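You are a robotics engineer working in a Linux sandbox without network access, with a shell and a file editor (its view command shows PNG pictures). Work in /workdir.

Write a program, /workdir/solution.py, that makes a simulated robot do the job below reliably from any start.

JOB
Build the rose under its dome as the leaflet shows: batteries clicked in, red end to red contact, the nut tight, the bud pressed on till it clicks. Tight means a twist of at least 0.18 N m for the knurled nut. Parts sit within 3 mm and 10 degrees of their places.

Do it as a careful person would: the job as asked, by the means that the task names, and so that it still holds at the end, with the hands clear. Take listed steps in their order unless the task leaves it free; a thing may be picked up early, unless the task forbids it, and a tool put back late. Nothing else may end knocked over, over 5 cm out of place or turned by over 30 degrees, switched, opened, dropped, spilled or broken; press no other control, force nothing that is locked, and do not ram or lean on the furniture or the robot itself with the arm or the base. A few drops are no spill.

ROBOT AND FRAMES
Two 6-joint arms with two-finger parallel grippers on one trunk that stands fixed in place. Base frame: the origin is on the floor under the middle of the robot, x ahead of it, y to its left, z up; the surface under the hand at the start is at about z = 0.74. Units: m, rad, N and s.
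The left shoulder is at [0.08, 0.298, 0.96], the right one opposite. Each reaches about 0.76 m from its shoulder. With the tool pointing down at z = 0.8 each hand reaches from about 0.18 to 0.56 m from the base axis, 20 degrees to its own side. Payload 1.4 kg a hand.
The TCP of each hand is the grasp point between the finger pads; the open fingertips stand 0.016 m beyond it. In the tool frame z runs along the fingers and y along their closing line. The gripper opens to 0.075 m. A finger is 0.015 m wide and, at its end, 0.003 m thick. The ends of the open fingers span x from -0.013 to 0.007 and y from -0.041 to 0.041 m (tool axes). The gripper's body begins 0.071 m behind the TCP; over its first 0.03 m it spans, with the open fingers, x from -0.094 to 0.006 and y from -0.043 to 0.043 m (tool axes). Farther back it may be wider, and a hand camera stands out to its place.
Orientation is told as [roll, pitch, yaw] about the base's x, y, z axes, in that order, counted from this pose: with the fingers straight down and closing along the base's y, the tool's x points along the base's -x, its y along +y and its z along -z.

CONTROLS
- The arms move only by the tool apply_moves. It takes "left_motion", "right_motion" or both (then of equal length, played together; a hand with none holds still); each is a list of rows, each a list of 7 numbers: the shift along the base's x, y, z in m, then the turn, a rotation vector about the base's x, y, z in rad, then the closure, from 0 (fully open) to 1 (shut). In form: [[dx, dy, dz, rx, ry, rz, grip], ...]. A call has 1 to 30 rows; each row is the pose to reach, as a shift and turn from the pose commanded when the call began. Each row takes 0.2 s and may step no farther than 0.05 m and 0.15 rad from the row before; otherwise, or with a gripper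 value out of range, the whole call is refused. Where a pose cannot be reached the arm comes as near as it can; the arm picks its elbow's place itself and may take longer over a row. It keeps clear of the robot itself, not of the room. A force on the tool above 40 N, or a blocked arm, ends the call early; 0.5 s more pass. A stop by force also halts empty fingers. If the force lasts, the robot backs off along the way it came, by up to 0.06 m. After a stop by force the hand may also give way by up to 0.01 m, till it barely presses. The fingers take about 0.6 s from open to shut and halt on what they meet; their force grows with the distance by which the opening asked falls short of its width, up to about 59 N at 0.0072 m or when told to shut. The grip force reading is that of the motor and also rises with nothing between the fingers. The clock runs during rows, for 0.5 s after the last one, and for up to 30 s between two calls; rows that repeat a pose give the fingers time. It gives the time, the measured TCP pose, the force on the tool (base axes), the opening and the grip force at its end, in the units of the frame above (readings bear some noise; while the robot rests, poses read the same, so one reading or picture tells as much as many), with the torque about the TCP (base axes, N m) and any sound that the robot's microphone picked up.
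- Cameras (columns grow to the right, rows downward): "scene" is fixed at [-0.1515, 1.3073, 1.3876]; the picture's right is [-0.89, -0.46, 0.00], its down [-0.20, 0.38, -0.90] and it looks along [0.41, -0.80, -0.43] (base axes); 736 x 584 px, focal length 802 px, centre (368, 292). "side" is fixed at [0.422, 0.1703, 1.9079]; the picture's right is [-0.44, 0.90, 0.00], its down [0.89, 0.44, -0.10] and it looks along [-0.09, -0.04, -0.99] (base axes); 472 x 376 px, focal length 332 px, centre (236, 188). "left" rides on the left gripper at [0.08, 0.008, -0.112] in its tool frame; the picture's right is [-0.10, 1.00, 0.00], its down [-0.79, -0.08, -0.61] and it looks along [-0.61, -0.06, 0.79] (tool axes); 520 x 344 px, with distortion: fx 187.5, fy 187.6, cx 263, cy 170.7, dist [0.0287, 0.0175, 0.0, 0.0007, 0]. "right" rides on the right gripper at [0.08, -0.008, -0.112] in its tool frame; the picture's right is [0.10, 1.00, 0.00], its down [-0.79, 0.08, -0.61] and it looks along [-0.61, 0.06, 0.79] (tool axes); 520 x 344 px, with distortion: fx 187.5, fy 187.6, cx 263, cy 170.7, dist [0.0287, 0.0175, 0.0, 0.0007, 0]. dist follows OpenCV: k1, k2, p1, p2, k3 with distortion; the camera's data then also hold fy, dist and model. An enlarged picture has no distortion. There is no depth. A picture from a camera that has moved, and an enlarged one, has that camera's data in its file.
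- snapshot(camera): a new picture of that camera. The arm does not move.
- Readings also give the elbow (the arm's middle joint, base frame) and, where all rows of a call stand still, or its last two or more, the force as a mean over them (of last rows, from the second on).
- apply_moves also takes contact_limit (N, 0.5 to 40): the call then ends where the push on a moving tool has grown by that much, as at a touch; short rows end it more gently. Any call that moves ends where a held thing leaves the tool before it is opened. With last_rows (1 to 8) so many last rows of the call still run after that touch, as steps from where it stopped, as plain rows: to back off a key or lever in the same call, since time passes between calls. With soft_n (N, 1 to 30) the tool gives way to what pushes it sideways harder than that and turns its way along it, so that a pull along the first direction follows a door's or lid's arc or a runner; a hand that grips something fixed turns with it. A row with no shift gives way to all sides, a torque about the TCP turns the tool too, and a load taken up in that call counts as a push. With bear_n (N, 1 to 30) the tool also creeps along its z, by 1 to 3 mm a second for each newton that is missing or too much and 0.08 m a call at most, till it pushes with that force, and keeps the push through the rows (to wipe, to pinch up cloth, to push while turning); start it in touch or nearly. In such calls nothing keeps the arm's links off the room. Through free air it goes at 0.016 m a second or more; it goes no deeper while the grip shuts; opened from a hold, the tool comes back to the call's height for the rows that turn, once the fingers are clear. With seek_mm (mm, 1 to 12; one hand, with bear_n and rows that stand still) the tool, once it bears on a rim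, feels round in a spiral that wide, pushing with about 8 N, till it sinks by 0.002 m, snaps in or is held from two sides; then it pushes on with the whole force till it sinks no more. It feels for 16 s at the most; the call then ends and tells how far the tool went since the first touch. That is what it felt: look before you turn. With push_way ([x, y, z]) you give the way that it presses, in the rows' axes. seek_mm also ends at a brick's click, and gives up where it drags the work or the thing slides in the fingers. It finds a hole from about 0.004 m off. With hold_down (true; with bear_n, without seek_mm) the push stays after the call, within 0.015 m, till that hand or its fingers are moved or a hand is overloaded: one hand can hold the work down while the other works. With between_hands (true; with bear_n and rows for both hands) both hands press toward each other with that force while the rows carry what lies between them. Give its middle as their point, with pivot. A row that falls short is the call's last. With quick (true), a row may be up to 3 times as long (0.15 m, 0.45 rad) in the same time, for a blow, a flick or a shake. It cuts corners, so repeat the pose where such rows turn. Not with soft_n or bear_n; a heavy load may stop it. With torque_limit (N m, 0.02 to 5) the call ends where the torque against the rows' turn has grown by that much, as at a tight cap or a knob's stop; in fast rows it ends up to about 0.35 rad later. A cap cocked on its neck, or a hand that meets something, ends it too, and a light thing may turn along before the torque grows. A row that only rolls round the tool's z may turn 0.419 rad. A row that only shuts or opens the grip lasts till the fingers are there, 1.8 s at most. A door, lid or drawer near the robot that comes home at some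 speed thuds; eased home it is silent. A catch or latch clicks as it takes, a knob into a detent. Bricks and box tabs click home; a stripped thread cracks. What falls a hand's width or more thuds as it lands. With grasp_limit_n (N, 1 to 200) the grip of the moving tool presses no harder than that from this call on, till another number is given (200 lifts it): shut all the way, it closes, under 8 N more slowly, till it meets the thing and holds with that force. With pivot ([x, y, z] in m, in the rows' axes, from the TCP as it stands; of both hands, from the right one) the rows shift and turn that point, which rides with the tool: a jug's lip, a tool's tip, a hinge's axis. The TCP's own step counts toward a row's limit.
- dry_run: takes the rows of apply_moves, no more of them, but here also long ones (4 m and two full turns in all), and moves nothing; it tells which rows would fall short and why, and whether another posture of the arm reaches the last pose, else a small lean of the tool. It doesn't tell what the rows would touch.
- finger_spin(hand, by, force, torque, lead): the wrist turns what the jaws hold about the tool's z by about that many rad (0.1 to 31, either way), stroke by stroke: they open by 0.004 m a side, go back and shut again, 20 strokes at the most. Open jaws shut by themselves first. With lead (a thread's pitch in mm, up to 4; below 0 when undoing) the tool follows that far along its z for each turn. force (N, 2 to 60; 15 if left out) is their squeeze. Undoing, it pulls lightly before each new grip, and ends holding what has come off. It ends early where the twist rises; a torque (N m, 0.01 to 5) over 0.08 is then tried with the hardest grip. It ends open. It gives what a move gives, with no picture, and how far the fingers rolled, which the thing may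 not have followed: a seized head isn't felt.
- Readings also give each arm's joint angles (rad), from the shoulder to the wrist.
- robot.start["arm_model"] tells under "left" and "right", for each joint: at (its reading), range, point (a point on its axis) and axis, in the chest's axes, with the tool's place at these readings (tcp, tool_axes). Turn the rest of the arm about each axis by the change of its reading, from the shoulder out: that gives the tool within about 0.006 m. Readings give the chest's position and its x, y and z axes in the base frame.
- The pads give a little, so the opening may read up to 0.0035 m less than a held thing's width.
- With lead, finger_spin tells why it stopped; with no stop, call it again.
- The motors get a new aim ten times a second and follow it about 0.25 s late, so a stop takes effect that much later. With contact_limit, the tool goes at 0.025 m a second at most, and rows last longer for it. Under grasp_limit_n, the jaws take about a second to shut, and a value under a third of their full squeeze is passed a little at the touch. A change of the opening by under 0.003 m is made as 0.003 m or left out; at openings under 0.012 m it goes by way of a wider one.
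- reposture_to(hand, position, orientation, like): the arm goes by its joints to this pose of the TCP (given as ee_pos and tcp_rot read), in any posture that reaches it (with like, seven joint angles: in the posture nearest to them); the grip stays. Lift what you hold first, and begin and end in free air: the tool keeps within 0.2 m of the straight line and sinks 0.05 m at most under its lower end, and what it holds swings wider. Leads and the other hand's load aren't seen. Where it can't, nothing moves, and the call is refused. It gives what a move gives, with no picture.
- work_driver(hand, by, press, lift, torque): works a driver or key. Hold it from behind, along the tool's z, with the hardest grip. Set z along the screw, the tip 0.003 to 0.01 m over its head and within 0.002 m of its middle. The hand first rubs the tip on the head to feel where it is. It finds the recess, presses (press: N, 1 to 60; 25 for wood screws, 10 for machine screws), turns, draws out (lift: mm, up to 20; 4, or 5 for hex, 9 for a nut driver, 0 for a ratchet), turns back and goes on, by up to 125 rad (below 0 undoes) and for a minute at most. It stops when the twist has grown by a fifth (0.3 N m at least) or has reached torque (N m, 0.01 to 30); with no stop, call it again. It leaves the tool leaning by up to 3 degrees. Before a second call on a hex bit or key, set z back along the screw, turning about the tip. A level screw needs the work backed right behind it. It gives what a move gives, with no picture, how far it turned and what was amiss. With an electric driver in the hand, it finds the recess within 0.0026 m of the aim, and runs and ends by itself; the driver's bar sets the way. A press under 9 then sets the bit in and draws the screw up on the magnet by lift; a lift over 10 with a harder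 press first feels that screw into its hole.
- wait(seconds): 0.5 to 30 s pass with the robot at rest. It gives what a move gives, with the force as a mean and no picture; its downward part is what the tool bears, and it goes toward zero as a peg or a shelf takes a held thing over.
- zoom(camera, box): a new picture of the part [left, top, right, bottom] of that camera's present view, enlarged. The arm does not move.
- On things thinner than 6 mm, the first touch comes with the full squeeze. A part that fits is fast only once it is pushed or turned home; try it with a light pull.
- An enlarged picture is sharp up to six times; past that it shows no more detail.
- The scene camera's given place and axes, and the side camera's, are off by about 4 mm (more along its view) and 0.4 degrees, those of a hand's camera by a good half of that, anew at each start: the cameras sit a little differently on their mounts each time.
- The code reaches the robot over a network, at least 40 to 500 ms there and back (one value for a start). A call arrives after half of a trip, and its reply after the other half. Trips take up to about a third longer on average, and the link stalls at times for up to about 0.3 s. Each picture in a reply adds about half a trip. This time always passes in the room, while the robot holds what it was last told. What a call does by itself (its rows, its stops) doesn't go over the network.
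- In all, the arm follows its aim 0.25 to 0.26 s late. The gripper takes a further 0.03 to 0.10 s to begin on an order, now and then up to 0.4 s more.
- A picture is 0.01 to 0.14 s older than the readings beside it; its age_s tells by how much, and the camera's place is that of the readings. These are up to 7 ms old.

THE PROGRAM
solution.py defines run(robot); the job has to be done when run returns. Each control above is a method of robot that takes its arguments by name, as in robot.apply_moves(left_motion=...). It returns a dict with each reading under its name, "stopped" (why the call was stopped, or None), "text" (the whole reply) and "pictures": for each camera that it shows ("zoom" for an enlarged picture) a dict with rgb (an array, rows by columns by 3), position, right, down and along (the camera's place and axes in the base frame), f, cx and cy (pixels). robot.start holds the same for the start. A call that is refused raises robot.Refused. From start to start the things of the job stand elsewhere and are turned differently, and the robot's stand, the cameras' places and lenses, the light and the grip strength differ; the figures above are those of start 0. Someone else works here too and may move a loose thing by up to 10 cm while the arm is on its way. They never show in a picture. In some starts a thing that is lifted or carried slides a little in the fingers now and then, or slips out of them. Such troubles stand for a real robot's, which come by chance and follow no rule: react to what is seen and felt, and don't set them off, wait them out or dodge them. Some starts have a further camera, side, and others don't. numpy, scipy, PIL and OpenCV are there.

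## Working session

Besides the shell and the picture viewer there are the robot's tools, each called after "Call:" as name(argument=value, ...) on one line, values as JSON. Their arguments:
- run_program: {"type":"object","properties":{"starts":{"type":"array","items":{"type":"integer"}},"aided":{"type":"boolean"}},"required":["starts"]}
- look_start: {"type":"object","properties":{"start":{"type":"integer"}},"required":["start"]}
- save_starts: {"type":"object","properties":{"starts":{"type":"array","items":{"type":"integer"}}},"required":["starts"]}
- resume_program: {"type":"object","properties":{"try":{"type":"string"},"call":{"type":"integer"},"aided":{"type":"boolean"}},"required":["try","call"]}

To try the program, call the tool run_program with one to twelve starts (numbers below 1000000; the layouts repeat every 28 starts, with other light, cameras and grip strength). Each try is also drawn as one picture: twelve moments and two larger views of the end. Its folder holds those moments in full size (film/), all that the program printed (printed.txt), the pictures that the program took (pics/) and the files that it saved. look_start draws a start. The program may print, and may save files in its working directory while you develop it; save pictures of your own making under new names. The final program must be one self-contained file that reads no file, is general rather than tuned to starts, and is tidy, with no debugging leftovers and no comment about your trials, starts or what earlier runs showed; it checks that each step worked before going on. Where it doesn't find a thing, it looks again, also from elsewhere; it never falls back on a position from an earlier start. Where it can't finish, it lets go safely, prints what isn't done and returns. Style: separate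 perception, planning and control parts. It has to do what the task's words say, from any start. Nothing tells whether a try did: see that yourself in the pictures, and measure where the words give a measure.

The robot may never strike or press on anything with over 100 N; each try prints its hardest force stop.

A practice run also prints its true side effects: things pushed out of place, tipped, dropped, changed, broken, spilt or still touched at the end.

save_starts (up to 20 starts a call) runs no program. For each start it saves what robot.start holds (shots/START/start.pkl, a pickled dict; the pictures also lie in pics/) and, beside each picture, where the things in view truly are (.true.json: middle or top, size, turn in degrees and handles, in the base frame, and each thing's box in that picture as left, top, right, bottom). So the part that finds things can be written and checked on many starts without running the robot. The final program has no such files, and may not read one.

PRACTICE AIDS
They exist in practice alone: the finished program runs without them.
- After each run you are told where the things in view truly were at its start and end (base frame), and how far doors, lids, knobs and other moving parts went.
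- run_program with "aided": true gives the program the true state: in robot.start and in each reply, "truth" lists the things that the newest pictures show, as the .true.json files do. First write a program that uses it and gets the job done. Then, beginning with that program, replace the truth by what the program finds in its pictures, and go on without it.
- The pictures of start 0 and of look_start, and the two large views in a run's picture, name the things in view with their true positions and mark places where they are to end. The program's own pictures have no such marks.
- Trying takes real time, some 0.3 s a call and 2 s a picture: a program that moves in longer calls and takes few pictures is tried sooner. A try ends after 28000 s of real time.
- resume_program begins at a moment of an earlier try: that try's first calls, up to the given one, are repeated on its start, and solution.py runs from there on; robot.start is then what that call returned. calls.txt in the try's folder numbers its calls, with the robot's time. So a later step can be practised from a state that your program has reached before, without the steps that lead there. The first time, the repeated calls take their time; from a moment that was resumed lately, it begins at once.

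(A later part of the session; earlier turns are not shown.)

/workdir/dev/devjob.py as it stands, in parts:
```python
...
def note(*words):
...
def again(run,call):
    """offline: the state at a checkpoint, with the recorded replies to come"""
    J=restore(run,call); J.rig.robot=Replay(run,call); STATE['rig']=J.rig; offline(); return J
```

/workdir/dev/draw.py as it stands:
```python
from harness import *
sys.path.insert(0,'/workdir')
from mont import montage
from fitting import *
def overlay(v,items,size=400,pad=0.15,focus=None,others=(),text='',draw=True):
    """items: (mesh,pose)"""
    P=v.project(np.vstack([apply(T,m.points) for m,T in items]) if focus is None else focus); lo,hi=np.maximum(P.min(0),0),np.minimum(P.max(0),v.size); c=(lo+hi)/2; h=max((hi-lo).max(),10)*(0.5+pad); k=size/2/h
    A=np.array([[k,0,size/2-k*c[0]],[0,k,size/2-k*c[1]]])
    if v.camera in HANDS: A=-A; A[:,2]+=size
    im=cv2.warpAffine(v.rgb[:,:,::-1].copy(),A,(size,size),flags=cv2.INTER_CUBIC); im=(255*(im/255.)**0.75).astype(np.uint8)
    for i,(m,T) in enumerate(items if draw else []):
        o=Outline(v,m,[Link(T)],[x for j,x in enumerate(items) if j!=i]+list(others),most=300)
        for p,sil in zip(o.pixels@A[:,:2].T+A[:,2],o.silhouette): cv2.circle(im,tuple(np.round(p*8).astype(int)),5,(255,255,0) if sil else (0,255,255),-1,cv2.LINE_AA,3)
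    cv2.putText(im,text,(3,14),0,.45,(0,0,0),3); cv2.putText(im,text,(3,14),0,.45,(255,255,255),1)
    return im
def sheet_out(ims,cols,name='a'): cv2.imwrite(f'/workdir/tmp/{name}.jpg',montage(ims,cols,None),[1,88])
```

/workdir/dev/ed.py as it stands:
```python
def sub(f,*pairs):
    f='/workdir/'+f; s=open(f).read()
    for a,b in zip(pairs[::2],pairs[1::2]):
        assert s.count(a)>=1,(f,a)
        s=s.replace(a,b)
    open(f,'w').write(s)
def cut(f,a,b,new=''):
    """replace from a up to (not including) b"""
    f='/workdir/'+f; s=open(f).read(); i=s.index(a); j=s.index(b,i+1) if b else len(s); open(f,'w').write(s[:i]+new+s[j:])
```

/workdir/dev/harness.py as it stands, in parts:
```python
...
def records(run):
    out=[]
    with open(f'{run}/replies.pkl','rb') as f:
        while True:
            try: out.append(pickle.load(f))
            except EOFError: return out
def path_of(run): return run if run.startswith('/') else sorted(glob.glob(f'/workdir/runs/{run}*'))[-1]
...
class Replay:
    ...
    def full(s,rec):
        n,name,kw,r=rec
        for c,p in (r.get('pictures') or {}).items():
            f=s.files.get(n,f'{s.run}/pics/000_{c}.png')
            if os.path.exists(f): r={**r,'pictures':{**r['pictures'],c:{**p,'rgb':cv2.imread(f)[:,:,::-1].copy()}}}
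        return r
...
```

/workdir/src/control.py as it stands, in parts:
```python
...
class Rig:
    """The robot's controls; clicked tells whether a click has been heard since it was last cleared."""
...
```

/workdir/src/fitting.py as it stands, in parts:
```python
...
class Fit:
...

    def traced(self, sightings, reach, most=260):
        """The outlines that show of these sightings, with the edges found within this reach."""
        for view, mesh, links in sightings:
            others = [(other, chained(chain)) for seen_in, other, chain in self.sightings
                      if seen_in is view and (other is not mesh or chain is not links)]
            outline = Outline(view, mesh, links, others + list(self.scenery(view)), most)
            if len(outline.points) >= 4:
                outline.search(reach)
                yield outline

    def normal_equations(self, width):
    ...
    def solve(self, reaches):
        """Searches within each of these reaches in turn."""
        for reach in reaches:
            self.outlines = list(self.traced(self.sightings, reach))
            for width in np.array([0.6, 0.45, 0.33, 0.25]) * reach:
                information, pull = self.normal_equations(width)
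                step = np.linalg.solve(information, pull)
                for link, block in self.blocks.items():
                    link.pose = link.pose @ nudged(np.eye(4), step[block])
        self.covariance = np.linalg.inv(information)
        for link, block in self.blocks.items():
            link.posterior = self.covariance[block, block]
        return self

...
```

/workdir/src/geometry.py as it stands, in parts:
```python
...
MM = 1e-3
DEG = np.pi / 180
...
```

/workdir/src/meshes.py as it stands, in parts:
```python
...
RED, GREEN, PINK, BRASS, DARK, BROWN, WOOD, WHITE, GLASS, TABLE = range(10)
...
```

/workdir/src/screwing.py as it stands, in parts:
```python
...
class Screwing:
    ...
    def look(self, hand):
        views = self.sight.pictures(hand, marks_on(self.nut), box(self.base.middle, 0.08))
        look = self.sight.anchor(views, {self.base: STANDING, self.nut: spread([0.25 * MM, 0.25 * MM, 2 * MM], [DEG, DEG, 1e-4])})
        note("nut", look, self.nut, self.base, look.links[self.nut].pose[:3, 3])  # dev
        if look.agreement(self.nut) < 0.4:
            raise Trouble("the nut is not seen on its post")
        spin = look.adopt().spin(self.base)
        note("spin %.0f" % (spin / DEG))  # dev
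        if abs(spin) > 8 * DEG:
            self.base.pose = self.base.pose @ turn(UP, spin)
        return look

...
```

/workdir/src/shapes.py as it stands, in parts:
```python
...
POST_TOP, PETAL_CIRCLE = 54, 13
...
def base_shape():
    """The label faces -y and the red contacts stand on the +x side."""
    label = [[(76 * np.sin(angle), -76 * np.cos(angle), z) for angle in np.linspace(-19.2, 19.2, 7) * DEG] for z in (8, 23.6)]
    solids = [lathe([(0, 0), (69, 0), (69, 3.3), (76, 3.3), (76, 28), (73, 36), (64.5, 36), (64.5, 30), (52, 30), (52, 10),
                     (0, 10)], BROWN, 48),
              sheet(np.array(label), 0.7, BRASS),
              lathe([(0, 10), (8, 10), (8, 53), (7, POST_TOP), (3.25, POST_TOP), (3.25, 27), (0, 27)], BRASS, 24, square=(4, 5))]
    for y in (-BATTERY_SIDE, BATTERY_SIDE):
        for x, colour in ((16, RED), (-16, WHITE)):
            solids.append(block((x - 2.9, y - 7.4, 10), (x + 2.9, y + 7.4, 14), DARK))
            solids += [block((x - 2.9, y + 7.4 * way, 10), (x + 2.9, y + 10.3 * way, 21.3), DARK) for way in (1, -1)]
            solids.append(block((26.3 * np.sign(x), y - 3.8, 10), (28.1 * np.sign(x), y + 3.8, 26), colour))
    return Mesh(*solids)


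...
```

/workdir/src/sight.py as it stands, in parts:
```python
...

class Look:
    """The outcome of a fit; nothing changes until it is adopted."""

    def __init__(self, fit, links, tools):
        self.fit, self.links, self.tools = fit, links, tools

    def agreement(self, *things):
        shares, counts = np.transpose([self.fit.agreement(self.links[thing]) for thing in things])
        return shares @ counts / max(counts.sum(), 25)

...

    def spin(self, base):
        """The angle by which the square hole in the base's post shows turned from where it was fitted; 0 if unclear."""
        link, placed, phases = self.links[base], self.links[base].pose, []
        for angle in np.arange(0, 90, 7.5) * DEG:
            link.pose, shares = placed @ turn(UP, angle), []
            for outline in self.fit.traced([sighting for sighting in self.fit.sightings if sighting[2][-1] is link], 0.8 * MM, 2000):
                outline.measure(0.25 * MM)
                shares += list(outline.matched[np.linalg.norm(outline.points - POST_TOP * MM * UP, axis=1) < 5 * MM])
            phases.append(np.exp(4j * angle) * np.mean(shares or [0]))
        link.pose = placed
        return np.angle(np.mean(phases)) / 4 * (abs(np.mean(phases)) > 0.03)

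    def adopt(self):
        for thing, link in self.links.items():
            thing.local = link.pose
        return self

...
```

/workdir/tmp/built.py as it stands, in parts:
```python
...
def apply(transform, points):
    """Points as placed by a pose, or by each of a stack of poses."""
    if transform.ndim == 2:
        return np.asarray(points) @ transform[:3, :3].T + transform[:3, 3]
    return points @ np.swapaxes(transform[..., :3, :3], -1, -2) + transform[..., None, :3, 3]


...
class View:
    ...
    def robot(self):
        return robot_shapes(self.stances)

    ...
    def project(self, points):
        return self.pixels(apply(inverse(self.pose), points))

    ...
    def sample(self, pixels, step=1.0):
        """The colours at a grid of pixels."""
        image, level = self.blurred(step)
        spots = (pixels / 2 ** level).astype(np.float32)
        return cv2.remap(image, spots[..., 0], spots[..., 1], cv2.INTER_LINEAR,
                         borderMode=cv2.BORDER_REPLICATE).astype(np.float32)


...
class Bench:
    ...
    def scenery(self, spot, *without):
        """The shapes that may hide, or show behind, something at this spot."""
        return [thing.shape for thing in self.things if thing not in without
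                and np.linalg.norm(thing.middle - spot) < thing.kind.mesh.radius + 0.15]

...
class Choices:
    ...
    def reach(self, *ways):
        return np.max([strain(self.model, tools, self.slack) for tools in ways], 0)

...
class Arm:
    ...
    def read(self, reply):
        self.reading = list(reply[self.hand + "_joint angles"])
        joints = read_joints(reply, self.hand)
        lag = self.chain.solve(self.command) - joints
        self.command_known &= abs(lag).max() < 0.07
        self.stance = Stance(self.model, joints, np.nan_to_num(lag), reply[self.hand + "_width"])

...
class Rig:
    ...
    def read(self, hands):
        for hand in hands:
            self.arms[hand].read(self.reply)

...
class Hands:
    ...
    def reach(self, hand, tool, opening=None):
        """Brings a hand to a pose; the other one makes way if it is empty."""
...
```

View /workdir/tmp/a.jpg

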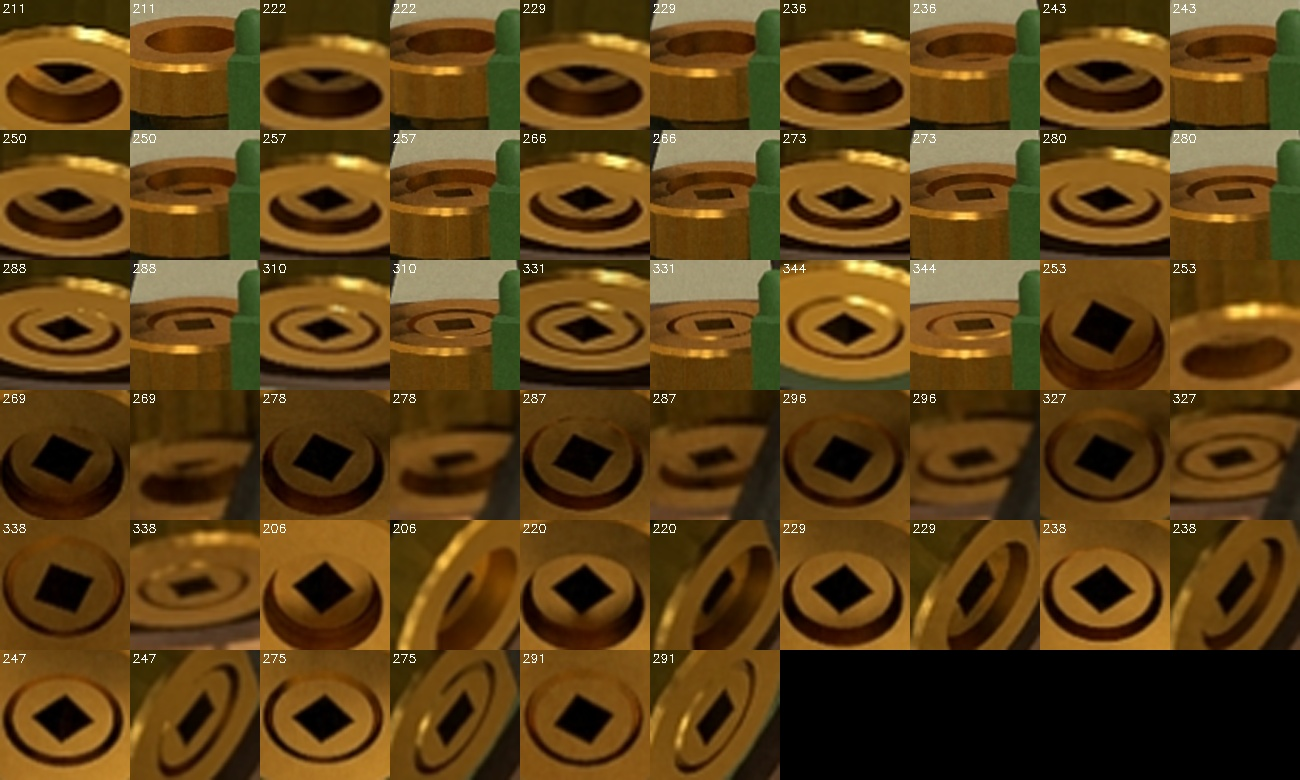

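```bash
cd /workdir/dev; cat > t.py <<'E'
from ed import *
cut('src/sight.py','    def spin(self, base):','    def adopt(self):')
sub('src/fitting.py','''    def traced(self, sightings, reach, most=260):
        """The outlines that show of these sightings, with the edges found within this reach."""
        for view, mesh, links in sightings:
''','''    def trace(self, reach):
        self.outlines = []
        for view, mesh, links in self.sightings:
''','others + list(self.scenery(view)), most)','others + list(self.scenery(view)))','                yield outline\n','                self.outlines.append(outline)\n',
'            self.outlines = list(self.traced(self.sightings, reach))\n','            self.trace(reach)\n')
sub('src/shapes.py','(3.25, 27), (0, 27)], BRASS, 24, square=(4, 5))]','(3.25, 27), (0, 27)],\n                    [BRASS] * 4 + [DARK] * 2, 24, square=(4, 5))]')
sub('src/sight.py','''class Look:
''','''def hole_spin(view, base):
    """The angle by which the dark, square hole in the base's post shows turned against the base's pose; 0 if it is unclear."""
    across = np.arange(-6, 6.1, 0.25)
    cells = np.ravel(across[:, None] + 1j * across)
    points = apply(base.pose, np.column_stack([cells.real, cells.imag, np.full(len(cells), POST_TOP)]) * MM)
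    light = view.sample(view.project(points)[None])[0].sum(1)
    hole, face = np.median(light[abs(cells) < 2]), np.median(light[abs(abs(cells) - 5.5) < 0.5])
    dark = cells[(light < (hole + face) / 2) & (abs(cells) < 5.8)]
    if hole > 0.75 * face or not 0.75 < len(dark) * 0.25 ** 2 / 6.5 ** 2 < 1.3:
        return 0.0
    corners = (dark - dark.mean()) ** 4
    note("hole %.2f %.2f %.2f" % (hole / face, len(dark) / 16 / 42.25, abs(corners.sum()) / abs(corners).sum()))  # dev
    return np.angle(-corners.sum()) / 4 * (abs(corners.sum()) > 0.25 * abs(corners).sum())


class Look:
''')
sub('src/screwing.py','''        spin = look.adopt().spin(self.base)
''','''        look.adopt()
        spin = hole_spin(views[0], self.base)
''','abs(spin) > 8 * DEG','abs(spin) > 4 * DEG')
E
python3 t.py; cat >> devjob.py <<'E'
def lenient():
    """replay that passes over reposture calls which were not recorded, and skips recorded ones"""
    def regain(s,hand):
        r=s.robot
        if r.i+1<len(r.log) and r.log[r.i+1][1]=='reposture_to': s.call('reposture_to'); s.read([hand])
        s.arms[hand].command_known=True
    Rig.regain=regain
def ck(run,name): return int(sorted(glob.glob(path_of(run)+f'/ck_*{name}*'))[0].split('ck_')[1][:4])
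E
cat > t.py <<'E'
from devjob import *
lenient()
for run in ('035_start87','035_start89','035_start38','034_start61','034_start41','035_start42'):
    call=ck(run,'cover'); end=min(ck(run,'nut'),call+140)
    J=again(run,call); J.rig.robot.log=J.rig.robot.log[:end+1]; t=time.time()
    try: J.run()
    except End as e: print(run,e,time.time()-t)
    print(os.popen("grep -E 'spin|hole|TROUB' /workdir/tmp/off/notes.txt | sed 's/^.[0-9]*. //' | tr '\n' ';'").read())
E
OMP_NUM_THREADS=1 timeout 550 python3 t.py
```

```text
035_start87 end of record 5.502986431121826
hole 0.38 0.88 0.25;spin -0;spin 0;spin 0;hole 0.41 1.19 0.29;spin 5;hole 0.14 1.00 0.23;spin -0;hole 0.07 0.93 0.33;spin -6;hole 0.08 0.92 0.33;spin -0;hole 0.09 0.92 0.36;spin -1;hole 0.12 0.90 0.40;spin -1;hole 0.08 0.90 0.37;spin -1;hole 0.10 0.91 0.38;spin -0;hole 0.08 0.89 0.34;spin -0;
035_start89 end of record 4.561561346054077
hole 0.03 0.94 0.43;spin 1;hole 0.01 0.93 0.43;spin 0;hole 0.02 0.92 0.41;spin 1;hole 0.05 0.94 0.39;spin 1;hole 0.02 0.94 0.38;spin 0;hole 0.02 0.95 0.38;spin -1;hole 0.04 0.93 0.42;spin -1;
035_start38 end of record 4.338331699371338
hole 0.03 1.12 0.15;spin 0;hole 0.01 0.92 0.45;spin -1;hole 0.02 0.88 0.45;spin -2;hole 0.02 0.88 0.41;spin -2;hole 0.03 0.90 0.43;spin -3;hole 0.02 0.89 0.43;spin -3;hole 0.01 0.90 0.38;spin -1;
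034_start61 call 206: recorded zoom right, asked apply_moves None 1.3384130001068115

034_start41 end of record 3.7866828441619873
spin 0;hole 0.15 1.04 0.43;spin 9;hole 0.13 0.91 0.43;spin -7;hole 0.07 0.93 0.40;spin 1;hole 0.05 0.92 0.40;spin 1;hole 0.03 0.91 0.29;spin 5;
035_start42 call 234: recorded apply_moves None, asked zoom right 1.1016874313354492
```

```bash
cd /workdir; sed -i 's/abs(spin) > 4 \* DEG/abs(spin) > 10 * DEG/' src/screwing.py; cat src/spotting.py; sed -n 120,203p src/grasps.py
```

```text
from functools import lru_cache
import cv2
import numpy as np
from geometry import *
from meshes import *
from shapes import *
from views import *
from fitting import *

# ----------------------------------------------------------------------------
# Finding a part without knowing its pose: colour votes, then silhouettes, then edges.
# ----------------------------------------------------------------------------
TURNS = 20


def votes(views, points):
    """For each point, the share of the views that see each colour there."""
    flat = points.reshape(-1, 3)
    totals, weights = np.zeros((len(flat), TABLE + 1), np.float32), np.zeros(len(flat), np.float32)
    for view in views:
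        local = apply(inverse(view.pose), flat)
        pixels = view.pixels(local)
        seen = np.flatnonzero(view.inside(pixels) & (local[:, 2] > 0.05))
        columns, rows = np.round(pixels[seen]).astype(int).T
        sharpness = np.minimum(view.focal * MM / np.linalg.norm(local[seen], axis=1), 1)
        weight = sharpness ** 2 * ~view.hidden[rows, columns]
        totals[seen] += view.palette(view.pyramid[0][rows, columns]) * weight[:, None]
        weights[seen] += weight
    return (totals / (weights[:, None] + 0.3)).reshape(*points.shape[:-1], -1)


class Chart:
    """Colour votes over a stretch of the bench; rows run along x and columns along y."""

    CELL = 4 * MM

    def __init__(self, views, low, high):
        self.views, self.low, self.levels = views, np.array(low), {}
        self.grid = np.stack(np.meshgrid(*[np.arange(a, b, self.CELL) for a, b in zip(low, high)], [0], indexing="ij"),
                             -1)[:, :, 0]

    def shares(self, colours, heights):
        """The best vote for these colours at any of these heights, in millimetres, over the table."""
        for height in set(heights) - set(self.levels):
            self.levels[height] = votes(self.views, self.grid + (TABLE_HEIGHT + height * MM) * UP)
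        return np.max([self.levels[height][..., colours].sum(-1) for height in heights], 0)

    def under(self, points, margin=0):
        """Which cells lie within the hull of these points, seen from above."""
        hull = cv2.convexHull(np.round((points[:, :2] - self.low)[:, ::-1] / self.CELL * 16).astype(np.int32))
        mask = cv2.fillConvexPoly(np.zeros(self.grid.shape[:2], np.uint8), hull, 1, shift=4)
        return cv2.dilate(mask, np.ones((2 * int(round(margin / self.CELL)) + 1,) * 2, np.uint8)) > 0

    def peak(self, shares):
        cell = np.unravel_index(shares.argmax(), shares.shape)
        return self.grid[cell] + TABLE_HEIGHT * UP, shares[cell]

    def footprint(self, kind, shares, yaws):
        """The upright pose at which this kind's footprint best fits these votes, and how well."""
        size = int(kind.mesh.radius / self.CELL) + 6
        frame_chart = Chart([], [-size * self.CELL] * 2, [(size + 0.5) * self.CELL] * 2)
        found = []
        for yaw in yaws:
            points = apply(turn(UP, yaw), kind.mesh.points)
            inside = frame_chart.under(points)
            ring = frame_chart.under(points, 12 * MM) & ~inside
            kernel = np.float32(inside / inside.sum() - ring / ring.sum())
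            spot, score = self.peak(cv2.filter2D(shares, -1, kernel, borderType=cv2.BORDER_CONSTANT))
            found.append((pose(spot) @ turn(UP, yaw), score))
        return max(found, key=lambda entry: entry[1])


def meets(view, points, scenery, depth=15 * MM):
    """Which points have some of the scenery this far or more before them, and the colour met on each line of sight."""
    back = inverse(view.pose)
    local = apply(back, points)
    nearness, colours = first_hits([(mesh, back @ placed) for mesh, placed in scenery], local / local[:, 2:])
    return nearness * (local[:, 2] - depth) > 1, colours


def best_views(views, spot, radius, count, scenery=()):
    """Sharp, clear views of a spot from differing sides."""
    marks = spot + radius * np.array([X_AXIS, -X_AXIS, Y_AXIS, -Y_AXIS, UP / 2, UP * 0]) * 0.7
    ways = np.array([view.pose[:3, 3] - spot for view in views])
    worth = np.zeros(len(views))
    for index, view in enumerate(views):
        clear = view.shows(marks)
        if clear.any():
            clear &= ~meets(view, marks, scenery)[0]
            worth[index] = min(view.focal * MM / np.linalg.norm(ways[index]), 2) * clear.mean() ** 3
    ways = unit(ways)
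    worth *= np.clip(ways[:, 2] * 2, 0.3, 1)
    chosen = []
    while len(chosen) < count and worth.max() > 0.05:
        chosen.append(worth.argmax())
        worth *= 1 - np.exp((ways @ ways[chosen[-1]] - 1) / 0.1)
    return [views[index] for index in chosen]


@lru_cache
def attitudes(kind):
    """The kind's mesh in every way that it may lie, with its middle at the origin."""
    if kind.symmetry == 1:
        tilts = [(np.arccos(1 - (2 * k + 1) / 90) / DEG, 137.5 * k) for k in range(90)]
    else:
        tilts = [(pitch, 0) for pitch in range(0, 181, 15)]
    matrices = [rest[:3, :3] for rest in kind.rests] + [(at(pitch=pitch) @ at(yaw=spin))[:3, :3] for pitch, spin in tilts]
    return np.array([at(yaw=yaw) @ pose(matrix=matrix) @ pose(-kind.mesh.middle)
                     for matrix in matrices for yaw in np.arange(TURNS) * 360 / TURNS])


class Patch:
    """What a view shows round a spot, seen square on, with known things left out."""

    def __init__(self, view, spot, cell, half, colours, scenery):
        eye = view.pose[:3, 3]
        self.spot, self.cell, self.half, self.distance = spot, cell, half, np.linalg.norm(spot - eye)
        self.axes = frame(spot - eye, view.pose[:3, 1])
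        side = 2 * half + 1
        steps = np.linspace(-half - 0.25, half + 0.25, 2 * side) * cell
        grid = spot + steps[:, None, None] * self.axes[:, 0] + steps[None, :, None] * self.axes[:, 1]
        chances = view.palette(view.sample(view.project(grid), cell / 2 * view.focal / self.distance))[..., colours]
        self.chances = chances.reshape(side, 2, side, 2, -1).mean((1, 3))
        blocked, met = meets(view, grid[::4, ::4].reshape(-1, 3), scenery)
        blocked = (blocked | np.isin(met, colours)).reshape(half + 1, half + 1).repeat(2, 0).repeat(2, 1)
        self.open = view.shows(grid[::2, ::2]) & ~blocked[:side, :side]

    def cells(self, offsets):
        """The cells, from the middle one, of points at these offsets from the spot."""
        local = offsets @ self.axes.astype(np.float32)
        return np.rint(local[..., :2] / (self.cell * (1 + local[..., 2:] / self.distance))).astype(np.int32)

    def gains(self, clouds, channels, shifts, size):
        """How much colour each cloud of points explains at each shift, less what it claims wrongly."""
        side, count = 2 * size + 1, self.chances.shape[2]
        cells = np.clip(self.cells(clouds) + size, 0, side - 1)
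        masks = np.zeros((len(clouds), count, side, side), np.float32)
        masks[np.arange(len(clouds))[:, None], channels, cells[..., 0], cells[..., 1]] = 1
        corners, which = np.unique(np.clip(self.cells(shifts) + self.half - size, 0, 2 * (self.half - size)),
                                   axis=0, return_inverse=True)
        evidence = np.float32((self.chances - 0.3) * self.open[..., None])
        windows = np.lib.stride_tricks.sliding_window_view(evidence, (side, side), (0, 1))[corners[:, 0], corners[:, 1]]
        return (masks.reshape(len(clouds), -1) @ windows.reshape(len(corners), -1).T)[:, which.ravel()]


def surroundings(scenery, spot, radius):
    """Points on the scenery's surface near a spot."""
    points = np.vstack([np.zeros((0, 3))] + [apply(placed, mesh.scatter(4 * MM)[0]) for mesh, placed in scenery])
    return points[np.linalg.norm(points - spot, axis=1) < radius]


def hovering(kind, transform, scenery):
    """How far a part at this pose would hang in the air or sink into the table."""
    points = apply(transform, kind.mesh.scatter(4 * MM)[0])
    ground = surroundings(scenery, points.mean(0), kind.mesh.radius + 0.02)
    gap = np.linalg.norm(points[:, None] - ground, axis=2).min(initial=1) - 1.5 * MM
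    lowest = points[:, 2].min() - TABLE_HEIGHT
    return max(min(lowest, gap), -lowest)


def grounded(kind, transform):
    """The pose raised out of the table if it sinks in."""
    return shifted(transform, UP * max(0, TABLE_HEIGHT - apply(transform, kind.mesh.points)[:, 2].min()))


def silhouette_gains(kind, lying, centre, shifts, views, scenery):
    """How well the views' colours bear out each attitude with its middle at each shift from the centre."""
    mesh = kind.mesh
    cell = max(1.4 * MM, mesh.radius / 16)
    points, faces = mesh.scatter(cell * 0.9)
    colours, channels = np.unique(mesh.colours[faces], return_inverse=True)
    clouds, size = apply(lying, points).astype(np.float32), int(mesh.radius / cell) + 1
    half = size + int(np.linalg.norm(shifts, axis=1).max() / cell)
    return sum(Patch(view, centre, cell, half, colours, scenery).gains(clouds, channels, shifts, size) for view in views)


def ranked_poses(kind, lying, places, gains, least_turn):
    """The attitudes that differ by this angle or more, each at its best place, the best first."""
    best, places = gains.max(1), places[gains.argmax(1)]
    floor = max(0.7 * best.max(), 0)
    while best.max() > floor:
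        index = best.argmax()
        yield shifted(lying[index], places[index])
        apart = turn_angles(lying, lying[index]) if kind.symmetry == 1 else np.arccos(
            np.clip(lying[:, :3, 2] @ lying[index, :3, 2], -1, 1))
        best[apart < least_turn] = -np.inf


def likely_poses(kind, spot, views, scenery):
    """The poses at rest on a level top near this spot whose silhouettes suit the views, the best first."""
    lying = attitudes(kind)
    heights = -apply(lying, kind.mesh.points)[..., 2].min(1)
    centre = spot + heights.mean() * UP
    sideways = np.arange(-21, 22, 3) * MM
    levels = np.arange(heights.min() - MM, heights.max() + 19 * MM, 3 * MM)
    shifts = np.stack(np.meshgrid(sideways, sideways, levels - heights.mean()), -1).reshape(-1, 3)
    gains = silhouette_gains(kind, lying, centre, shifts, views, scenery)
    lift = shifts[:, 2] + heights.mean() - heights[:, None]
    ground = surroundings(scenery, centre, 0.05)
    near = np.linalg.norm((centre + shifts)[:, None, :2] - ground[:, :2], axis=2) < 0.4 * kind.mesh.radius
    props = (near * (ground[:, 2] - spot[2])).max(1, initial=0)
    gains[(lift < -3 * MM) | (lift > props + 3 * MM)] = -np.inf
    gains[:len(kind.rests) * TURNS] *= 1.08
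    return ranked_poses(kind, lying, centre + shifts, gains, 25 * DEG)


def ball_grid(count):
    """The points of a cubic grid within the unit ball, so many steps from the middle to the rim."""
    points = np.stack(np.meshgrid(*[np.linspace(-1, 1, 2 * count + 1)] * 3), -1).reshape(-1, 3)
    return points[np.linalg.norm(points, axis=1) < 1.01]


def nearby_poses(kind, transform, views, scenery):
    """The poses near this one whose silhouettes suit the views, the best first."""
    turns, shifts = ball_grid(4), ball_grid(8)
    turns = turns if kind.symmetry else turns[turns[:, 2] == 0]
    lying = np.array([pose(matrix=transform[:3, :3] @ rotation(44 * DEG * way)) @ pose(-kind.mesh.middle) for way in turns])
    centre = apply(transform, kind.mesh.middle)
    gains = silhouette_gains(kind, lying, centre, 16 * MM * shifts, views, scenery)
    gains *= 1 - 0.05 * ((turns ** 2).sum(1)[:, None] + (shifts ** 2).sum(1))
    return ranked_poses(kind, lying, centre + 16 * MM * shifts, gains, 14 * DEG)


def free_link(kind, transform, shift, angle):
    """A link for a loose part that turns about the part's middle; a round part gets no spin."""
    about = adjoint(pose(kind.mesh.middle))
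    return Link(transform, about @ spread(shift, [angle, angle, angle if kind.symmetry else 1e-4]) @ about.T)


def fit_part(kind, transform, views, scenery, reaches=(4 * MM, 2.5 * MM, 1.5 * MM)):
    """The pose that fits the pictures' edges, and the share of the outline that does."""
    link = free_link(kind, transform, 6 * MM, 15 * DEG)
    links = [link]
    fit = Fit([(view, kind.mesh, links) for view in views], lambda view: scenery + view.robot).solve(reaches)
    return link.pose, fit.agreement(link)[0]


def spun_to_marks(kind, transform, views):
    """The pose turned about its axis so that its marks of other colours lie where the views show them."""
    points, faces = kind.mesh.scatter(2 * MM)
    colours = kind.mesh.colours[faces]
    marked = (colours != kind.colour) & (kind.mesh.normals[faces, 2] > -0.5)
    poses = np.array([transform @ turn(UP, spin) for spin in np.arange(0, 2 * np.pi / kind.symmetry, 3 * DEG)])
    shares = votes(views, apply(poses, points[marked]))
    return poses[sum(shares[:, colours[marked] == colour, colour].mean(1) for colour in set(colours[marked])).argmax()]
    if kind is BUD:
        return across_axis(kind, 17, [(-8.3, 3), (-7.3, 3)], range(-75, 76, 5))
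    return [Grasp(kind, at(pitch=tilt) @ pinch((0, 0, 0), Y_AXIS, -UP, 0) @ at(np.clip(tilt / 8, -4, 4)), 0.0)
            for tilt in range(-70, 71, 10)]


@lru_cache
def grasps_of(kind):
    every, upper = range(-180, 180, 15), range(-120, 121, 12)
    sideways = [tilt * side for tilt in range(30, 151, 12) for side in (1, -1)]
    return {
        BATTERY: lambda: across_axis(kind, 14, [(0, 4.5), (0, 3.2), (0, 2)], sideways),
        COVER: lambda: across_axis(kind, 32, [(10.5, 5), (12, 5), (14, 5)], range(-60, 61, 10)),
        NUT: lambda: across_axis(kind, 31, [(6.5, 5), (8, 5), (9.5, 5), (10, 4)], every),
        STEM: lambda: across_axis(kind, 6, [(70, 9), (90, 8), (70, 3)], upper),
        LEAF: lambda: blade_pinches() + across_axis(kind, 14, [(7, 4.5), (10, 4.5), (12.5, 4)], every,
                                                    [yaw + side for yaw in range(-45, 46, 15) for side in (0, 180)]),
        CALYX: lambda: across_axis(kind, 39, [(14, 6), (17, 5)], every, range(0, 90, 15)),
        PETAL: lambda: tab_pinches() + edge_pinches() + wall_pinches(),
        LARGE_RING: lambda: across_axis(kind, 53, [(33, 5.5), (34.5, 4)], upper, gaps=(7, 4.5)),
        SMALL_RING: lambda: across_axis(kind, 36, [(29.5, 4)], upper, gaps=(7, 4.5)),
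        BUD: lambda: (across_axis(kind, 17, [(25.5, 4), (26.5, 4)], upper, passes=True)
                      + across_axis(kind, 15.5, [(10, 4), (8, 4), (7, 2.5)], sideways, places=False)),
        DOME: lambda: across_axis(kind, 23.6, [(175, 9)], range(-90, 91, 10), gaps=(10, 7)),
    }[kind]()


# ----------------------------------------------------------------------------
# Makeshift holds on a part that lies badly, for the attitudes that the arm can take there.
# ----------------------------------------------------------------------------
CELL = 1.25 * MM
DISCS = [cv2.getStructuringElement(cv2.MORPH_ELLIPSE, (size, size)) for size in (5, 9)]
PAD = np.uint8(on_pad(*np.meshgrid(np.arange(-21, 5) * CELL, np.arange(-18, 1) * CELL)))


def tips_drop(matrix, width):
    """How far the lowest corner of the fingers' ends lies under the point between them."""
    return 5.3 * MM * abs(matrix[2, 0]) + (width / 2 + 2.4 * MM) * abs(matrix[2, 1])


def snatches(kind, part, matrices):
    """Pinches at the places where the width between the fingers changes least with an error in their place."""
    middle, grasps = apply(part, kind.mesh.middle), []
    points = apply(part, kind.mesh.scatter(max(1.1 * MM, kind.mesh.radius / 35))[0]) - middle
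    half = int(kind.mesh.radius / CELL) + 10
    across, along = np.meshgrid(*[np.arange(-half, half + 1) * CELL] * 2)
    for matrix in matrices:
        local = points @ matrix
        cells = tuple(np.round(local[:, [2, 0]].T / CELL).astype(int) + half)
        sides = np.full((2, *across.shape), -1, np.float32)
        for side, way in zip(sides, (1, -1)):
            np.maximum.at(side, cells, np.float32(way * local[:, 1]))
            side[:] = cv2.dilate(side, PAD, anchor=(21, 18))
        width, tips = sides.sum(0), np.stack([across, (sides[0] - sides[1]) / 2, along], -1)
        near_loss, far_loss = (width - cv2.erode(width, disc) for disc in DISCS)
        cost = (0.4 * near_loss + 0.15 * np.minimum(far_loss, 6 * MM)) / MM + 12 * np.hypot(across, along)
        lowest_corner = tips @ matrix[2] - tips_drop(matrix, width + 6 * MM)
        cost[(width < 0) | (width > 0.062) | (near_loss > 1.6 * MM) | (lowest_corner < points[:, 2].min() + 1.2 * MM)] = np.inf
        for _ in range(4):
            cell = np.unravel_index(cost.argmin(), cost.shape)
            pinched = local[on_pad(*(local - tips[cell] - (0, 0, CELL / 2))[:, [0, 2]].T)]
            if cost[cell] == np.inf or not len(pinched):
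                break
            touches = [pinched[way * pinched[:, 1] > (way * pinched[:, 1]).max() - 0.5 * MM].mean(0) for way in (1, -1)]
            slant = (np.linalg.norm((touches[0] - touches[1])[[0, 2]]) - 2 * MM) / (width[cell] + 4 * MM)
            if slant < 0.55:
                tool = pose(middle + matrix @ (tips[cell] - TIP), matrix)
                grasps.append(Grasp(kind, inverse(part) @ tool, max(float(width[cell]), 2 * MM),
                                    cost[cell] + 5 * max(0, slant) ** 2, places=False))
            cost[np.hypot(across - across[cell], along - along[cell]) < 7 * MM] = np.inf
    return grasps


def holds_down(kind, part, matrices):
    """The shut fingertips set on the low, open places of a flat part."""
    points, grasps = apply(part, kind.mesh.scatter(4 * MM)[0]), []
    outline = cv2.convexHull(np.float32(points[:, :2]))
    depths = np.array([cv2.pointPolygonTest(outline, np.float32(point[:2]), True) for point in points])
    spots = np.flatnonzero((depths > 7 * MM) & (points[:, 2] < points[:, 2].min() + 6 * MM))
    for matrix, spot in zip(matrices, itertools.cycle(spots)):
        tool = inverse(part) @ pose(points[spot] + (tips_drop(matrix, 0) + MM) * UP - matrix @ TIP, matrix)
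        if own_surface(kind).room(moved(shifted(tool, 3 * MM * part[2, :3]), hand_balls(0.0))) > 0.5 * MM:
            grasps.append(Grasp(kind, tool, 0.0, 100 * (depths.max() - depths[spot]), gaps=(0,)))
    return grasps
```

```bash
cd /workdir; grep -B6 -A14 "held thing left" runs/035_start87/notes.txt | cut -c1-130 | head -60; grep -B4 -A14 "held thing left" runs/035_start42/notes.txt | cut -c1-130 | head -40; grep -l "held thing left" runs/0[23]*/notes.txt; grep -h -B3 "held thing left" runs/0[23]*/notes.txt | grep -E "hold|PLAN|TROUB" | cut -c1-90
```

```text
[652] before pick petal 0.86 d[-0.4 -0.6 0.6 0deg] le/sc
[653] at grasp [-0.4 0. -0.6] elbow 0.86
[654] shut 42.0 18.9
[657] hold petal 0.81 d[-0.5 0.1 0.6 8deg] le/ri
[662] before handover petal 0.85 d[0.4 -0.0 -0.6 1deg] ri/le/si
[663] at grasp [ 0.1 -0.4 0.5] elbow 1.40
[664] TROUBLE stopped in row 1 (left hand): the held thing left the tool; the commanded pose is now the measured one
[665] regain left [1.9 2.2 -0.1 0deg] True
[665] TROUBLE the petal is not where it was
[668] regain right [-1.8 -3.0 0.9 1deg] True
[687] refit near board 0.59
[687] refit petal 0.11
[687] refit bud 0.6
[687] [0.4443 0.069 ] [('petal', 0.7), ('petal', 0.39), ('petal', 0.37)]
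[687] found petal 0.70 [447.9 63.1 755.7] 5.8
[687] PLAN back petal left 3.1 9.3 w 4.0 None
[690] before pick petal 0.84 d[-0.4 0.4 0.1 1deg] le/sc
[691] at grasp [-0.9 2.4 -0.4] elbow 0.94
[693] at grasp [-0.1 -1.3 -0.5] elbow 0.92
[694] shut 2.7 50.5
[697] hold petal 0.75 d[3.1 0.1 0.4 0deg] le/sc
[164] at grasp [-0.1 0.2 0.7] elbow 2.05
[165] shut 30.8 55.8
[168] hold cover 0.88 d[-1.0 -0.5 -1.4 0deg] ri/sc
[168] seat 0.0 1.3 0.0
[169] TROUBLE stopped in row 6 (right hand): the held thing left the tool; the commanded pose is now the measured one
[170] regain left [-0.0 -0.0 -0.0 0deg] True
[172] regain right [0.5 -0.5 -0.3 0deg] True
[172] TROUBLE the cover is not where it was
[191] refit cover 0.08
[191] refit cradle 0.65
[191] refit dome 0.7
[191] found cover 1.00 [ 302.7 -488.4 747. ] 1.0
[191] PLAN cover right 0.2 1.0 w 32.0 None
[194] before pick cover 0.89 d[-0.4 -0.6 0.6 0deg] ri/sc
[195] at grasp [-0.3 0.2 1.4] elbow 2.04
[196] shut 30.4 56.0
[199] hold cover 0.88 d[-0.5 -0.5 -0.6 1deg] ri/sc
[199] seat 0.0 1.5 0.0
[204] aim cover 0.84 d[0.1 0.2 0.0 1deg] base 0.61 d[-0.3 0.4 0.0 1deg] all 0.66 ri/sc/si
runs/028_start19/notes.txt
runs/028_start20/notes.txt
runs/028_start21/notes.txt
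runs/028_start22/notes.txt
runs/031_start29/notes.txt
runs/031_start31/notes.txt
runs/035_start39/notes.txt
runs/035_start42/notes.txt
runs/035_start87/notes.txt
[253] TROUBLE stopped in row 12 (right hand): the held thing left the tool; the commanded 
[201] TROUBLE stopped in row 4 (left hand): the held thing left the tool; the commanded po
[257] TROUBLE stopped in row 9 (right hand): the held thing left the tool; the commanded p
[166] TROUBLE stopped in row 3 (right hand): the held thing left the tool; the commanded p
[648] TROUBLE stopped in row 4 (left hand): the held thing left the tool; the commanded po
[162] hold cover 0.87 d[-0.8 -0.4 0.3 0deg] ri/si
[163] TROUBLE stopped in row 17 (right hand): the held thing left the tool; the commanded 
[503] hold petal 0.85 d[0.2 0.1 0.0 9deg] ri/sc
[505] TROUBLE stopped in row 13 (right hand): the held thing left the tool; the commanded 
[168] hold cover 0.88 d[-1.0 -0.5 -1.4 0deg] ri/sc
[169] TROUBLE stopped in row 6 (right hand): the held thing left the tool; the commanded p
[657] hold petal 0.81 d[-0.5 0.1 0.6 8deg] le/ri
[664] TROUBLE stopped in row 1 (left hand): the held thing left the tool; the commanded po
```

```bash
cd /workdir/dev; cat > t.py <<'E'
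from harness import *
for n,name,kw,r in records('/workdir/runs/035_start87'):
    if 662<=n<=669: print(n,name,{k:(np.round(v[-1],3).tolist(),len(v)) if 'motion' in k else v for k,v in kw.items() if k in('left_motion','right_motion','grasp_limit_n','hand')},r.get('t'),r.get('left_width'),r.get('right_width'),r.get('left_grip_force'),r.get('right_grip_force'),r.get('heard'),r.get('stopped'))
E
python3 t.py; grep -B12 "held thing left" ../runs/028_start*/notes.txt ../runs/031_start29/notes.txt | grep -E "PLAN|hold|TROUB" | cut -c8-130
```

```text
662 zoom {} None None None None None None None
663 apply_moves {'right_motion': ([-0.011, 0.03, -0.034, -0.011, 0.006, -0.002, 0.79], 6)} 917.9 0.042 0.0155 19.0 0.0 None None
664 apply_moves {'right_motion': ([0.0, 0.0, 0.0, 0.0, 0.0, 0.0, 1.0], 1), 'grasp_limit_n': 40.0} 920.7 0.0 0.0037 10.3 50.4 None stopped in row 1 (left hand): the held thing left the tool; the commanded pose is now the measured one
665 reposture_to {'hand': 'left'} 921.5 0.0 0.0037 10.7 49.5 None None
666 apply_moves {'right_motion': ([0.0, 0.0, 0.0, 0.0, 0.0, 0.0, 0.791], 1)} 922.4 0.0 0.0158 10.2 0.0 None None
667 apply_moves {'right_motion': ([0.001, 0.001, 0.051, 0.014, -0.021, 0.002, 0.791], 4)} 923.9 0.0 0.0158 10.0 0.0 thud None
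668 reposture_to {'hand': 'right'} 924.8 0.0 0.0158 10.4 0.0 None None
669 snapshot {} None None None None None None None
/028_start19/notes.txt-[195] TROUBLE it is not in its seat
/028_start19/notes.txt:[253] TROUBLE stopped in row 12 (right hand): the held thing left the tool; the commanded pose is no
/028_start20/notes.txt-[180] hold bud 0.82 d[0.6 0.2 0.9 2deg] le/si
/028_start20/notes.txt:[201] TROUBLE stopped in row 4 (left hand): the held thing left the tool; the commanded pose is now 
/028_start21/notes.txt-[182] TROUBLE it is not in its seat
/028_start21/notes.txt:[257] TROUBLE stopped in row 9 (right hand): the held thing left the tool; the commanded pose is now
/028_start22/notes.txt-[143] hold bud 0.78 d[1.8 0.0 -1.4 1deg] le/sc
/028_start22/notes.txt:[166] TROUBLE stopped in row 3 (right hand): the held thing left the tool; the commanded pose is now
/031_start29/notes.txt-[636] PLAN back petal left 5.6 37.3 w 44.0 None
/031_start29/notes.txt-[639] PLAN back petal left 2.4 43.9 w 3.6 makeshift None
/031_start29/notes.txt:[648] TROUBLE stopped in row 4 (left hand): the held thing left the tool; the commanded pose is now 
```

```bash
cd /workdir; cat src/colours.py; ls runs/035_start38/looks | sed -n '150,200p' | tr '\n' ' '; grep -n "=====" runs/035_start38/notes.txt | tr '\n' ' '; cat dev/looks.py
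```

```text
import cv2
import numpy as np
from meshes import *

# ----------------------------------------------------------------------------
# Colours, told by log(R/G) and log(B/G) against the table's, and by brightness.
# ----------------------------------------------------------------------------
# colour, middle, spread
SHADES = [
    (RED, (1.45, 0.22, -0.55), (0.40, 0.28, 0.5)),
    (GREEN, (-0.42, -0.42, -0.85), (0.20, 0.28, 0.5)),
    (PINK, (0.65, 0.27, 0.1), (0.15, 0.12, 0.35)),
    (BRASS, (0.45, -1.25, -0.5), (0.22, 0.45, 0.7)),
    (DARK, (0.08, 0.17, -1.15), (0.12, 0.17, 0.45)),
    (BROWN, (0.48, -0.08, -1.0), (0.18, 0.18, 0.5)),
    (WOOD, (0.47, -0.45, 0.1), (0.10, 0.15, 0.35)),
    (WHITE, (0.13, 0.1, 0.4), (0.07, 0.10, 0.3)),
    (TABLE, (0.0, 0.0, 0.1), (0.06, 0.08, 0.35)),
]


def shades(rgb):
    logs = np.log(rgb.astype(np.float32) + 4)
    return np.stack([logs[..., 0] - logs[..., 1], logs[..., 2] - logs[..., 1],
                     np.log((rgb.sum(-1, dtype=np.float32) + 12) / 384)], -1)


class Palette:
    """A table of each colour's chance for the pixels of one camera."""

    LEVELS = 64

    def __init__(self, tint=(0, 0)):
        self.tint = tint
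        levels = np.linspace(0, 1, self.LEVELS) ** 2 * 255
        seen = shades(np.stack(np.meshgrid(levels, levels, levels, indexing="ij"), -1).reshape(-1, 3)) - np.float32([*tint, 0])
        chances = np.zeros((len(seen), TABLE + 1), np.float32)
        for colour, middle, width in SHADES:
            off = (seen - np.float32(middle)) / np.float32(width)
            chances[:, colour] += (1 + (off * off).sum(1) / 10) ** -6.5 / np.prod(width)
        self.chances = chances / chances.sum(1, keepdims=True)

    def __call__(self, rgb):
        level = (np.sqrt(rgb * np.float32(1 / 255)) * (self.LEVELS - 1) + 0.5).astype(np.int32)
        return self.chances[(level[..., 0] * self.LEVELS + level[..., 1]) * self.LEVELS + level[..., 2]]


def table_tint(pictures):
    """The commonest shade of middling brightness in these pictures: that of the table."""
    seen = np.vstack([shades(cv2.GaussianBlur(rgb, (0, 0), 1.5)[::4, ::4]).reshape(-1, 3) for rgb in pictures])
    seen = seen[(seen[:, 2] > -0.3) & (seen[:, 2] < 0.5)]
    counts, reds, blues = np.histogram2d(seen[:, 0], seen[:, 1], [np.arange(-0.3, 0.3, 0.01), np.arange(-0.7, 0.2, 0.01)])
    red, blue = np.unravel_index(cv2.GaussianBlur(counts, (0, 0), 1).argmax(), counts.shape)
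    return reds[red] + 0.005, blues[blue] + 0.005
0538_061_1.jpg 0545_062_0.jpg 0545_062_1.jpg 0548_063_0.jpg 0548_063_1.jpg 0553_064_0.jpg 0553_064_1.jpg 0559_065_0.jpg 0559_065_1.jpg 0559_065_2.jpg 0565_066_0.jpg 0565_066_1.jpg 0570_067_0.jpg 0570_067_1.jpg 0579_068_0.jpg 0579_068_1.jpg 0583_069_0.jpg 0583_069_1.jpg 0591_070_0.jpg 0591_070_1.jpg 0598_071_0.jpg 0598_071_1.jpg 0604_072_0.jpg 0604_072_1.jpg 0604_072_2.jpg 0610_073_0.jpg 0610_073_1.jpg 0615_074_0.jpg 0615_074_1.jpg 0615_074_2.jpg 0623_075_0.jpg 0623_075_1.jpg 0623_075_2.jpg 0627_076_0.jpg 0627_076_1.jpg 0637_077_0.jpg 0637_077_1.jpg 0640_078_0.jpg 0640_078_1.jpg 0669_079_0.jpg 0669_079_1.jpg 0674_080_0.jpg 0674_080_1.jpg 0679_081_0.jpg 0679_081_1.jpg 0679_081_2.jpg 0689_082_0.jpg 0689_082_1.jpg 0694_083_0.jpg 0694_083_1.jpg 0694_083_2.jpg 13:[124] ===== back battery t=103 29:[156] ===== front battery t=138 43:[181] ===== cover t=165 98:[291] ===== nut t=336 112:[314] ===== stem t=360 125:[337] ===== front leaf t=392 142:[373] ===== left leaf t=450 164:[421] ===== right leaf t=525 177:[446] ===== calyx t=560 209:[516] ===== back petal t=663 238:[579] ===== left petal t=761 260:[623] ===== right petal t=818 297:[703] ===== front petal t=939 310:[726] ===== large ring t=968 323:[748] ===== small ring t=998 348:[798] ===== bud t=1068 370:[836] ===== dome t=1110 """looks.py RUN first last [cols]"""
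from draw import *
r=path_of(sys.argv[1]); a,b=int(sys.argv[2]),int(sys.argv[3]); F=[f for f in sorted(glob.glob(r+'/looks/*.jpg')) if a<=int(os.path.basename(f)[:4])<=b]
print(len(F)); cv2.imwrite('/workdir/tmp/a.jpg',montage(F[:24],int(sys.argv[4]) if len(sys.argv)>4 else 4,None),[1,85])
```

```bash
cd /workdir/dev; cat > t.py <<'E'
from devjob import *
ims=[]
for run in ('035_start38','035_start40','035_start87'):
    R=Replay(run); c=ck(run,'calyx')
    ks=[n for n,name,kw,r in R.log if n<=c and name=='zoom'][-2:]
    for k in ks:
        im=cv2.imread(R.files[k]); ims.append(cv2.resize(im,(440,320)))
cv2.imwrite('../tmp/a.jpg',np.vstack([np.hstack(ims[0::2]),np.hstack(ims[1::2])]))
E
python3 t.py
```

```text
(no output)
```

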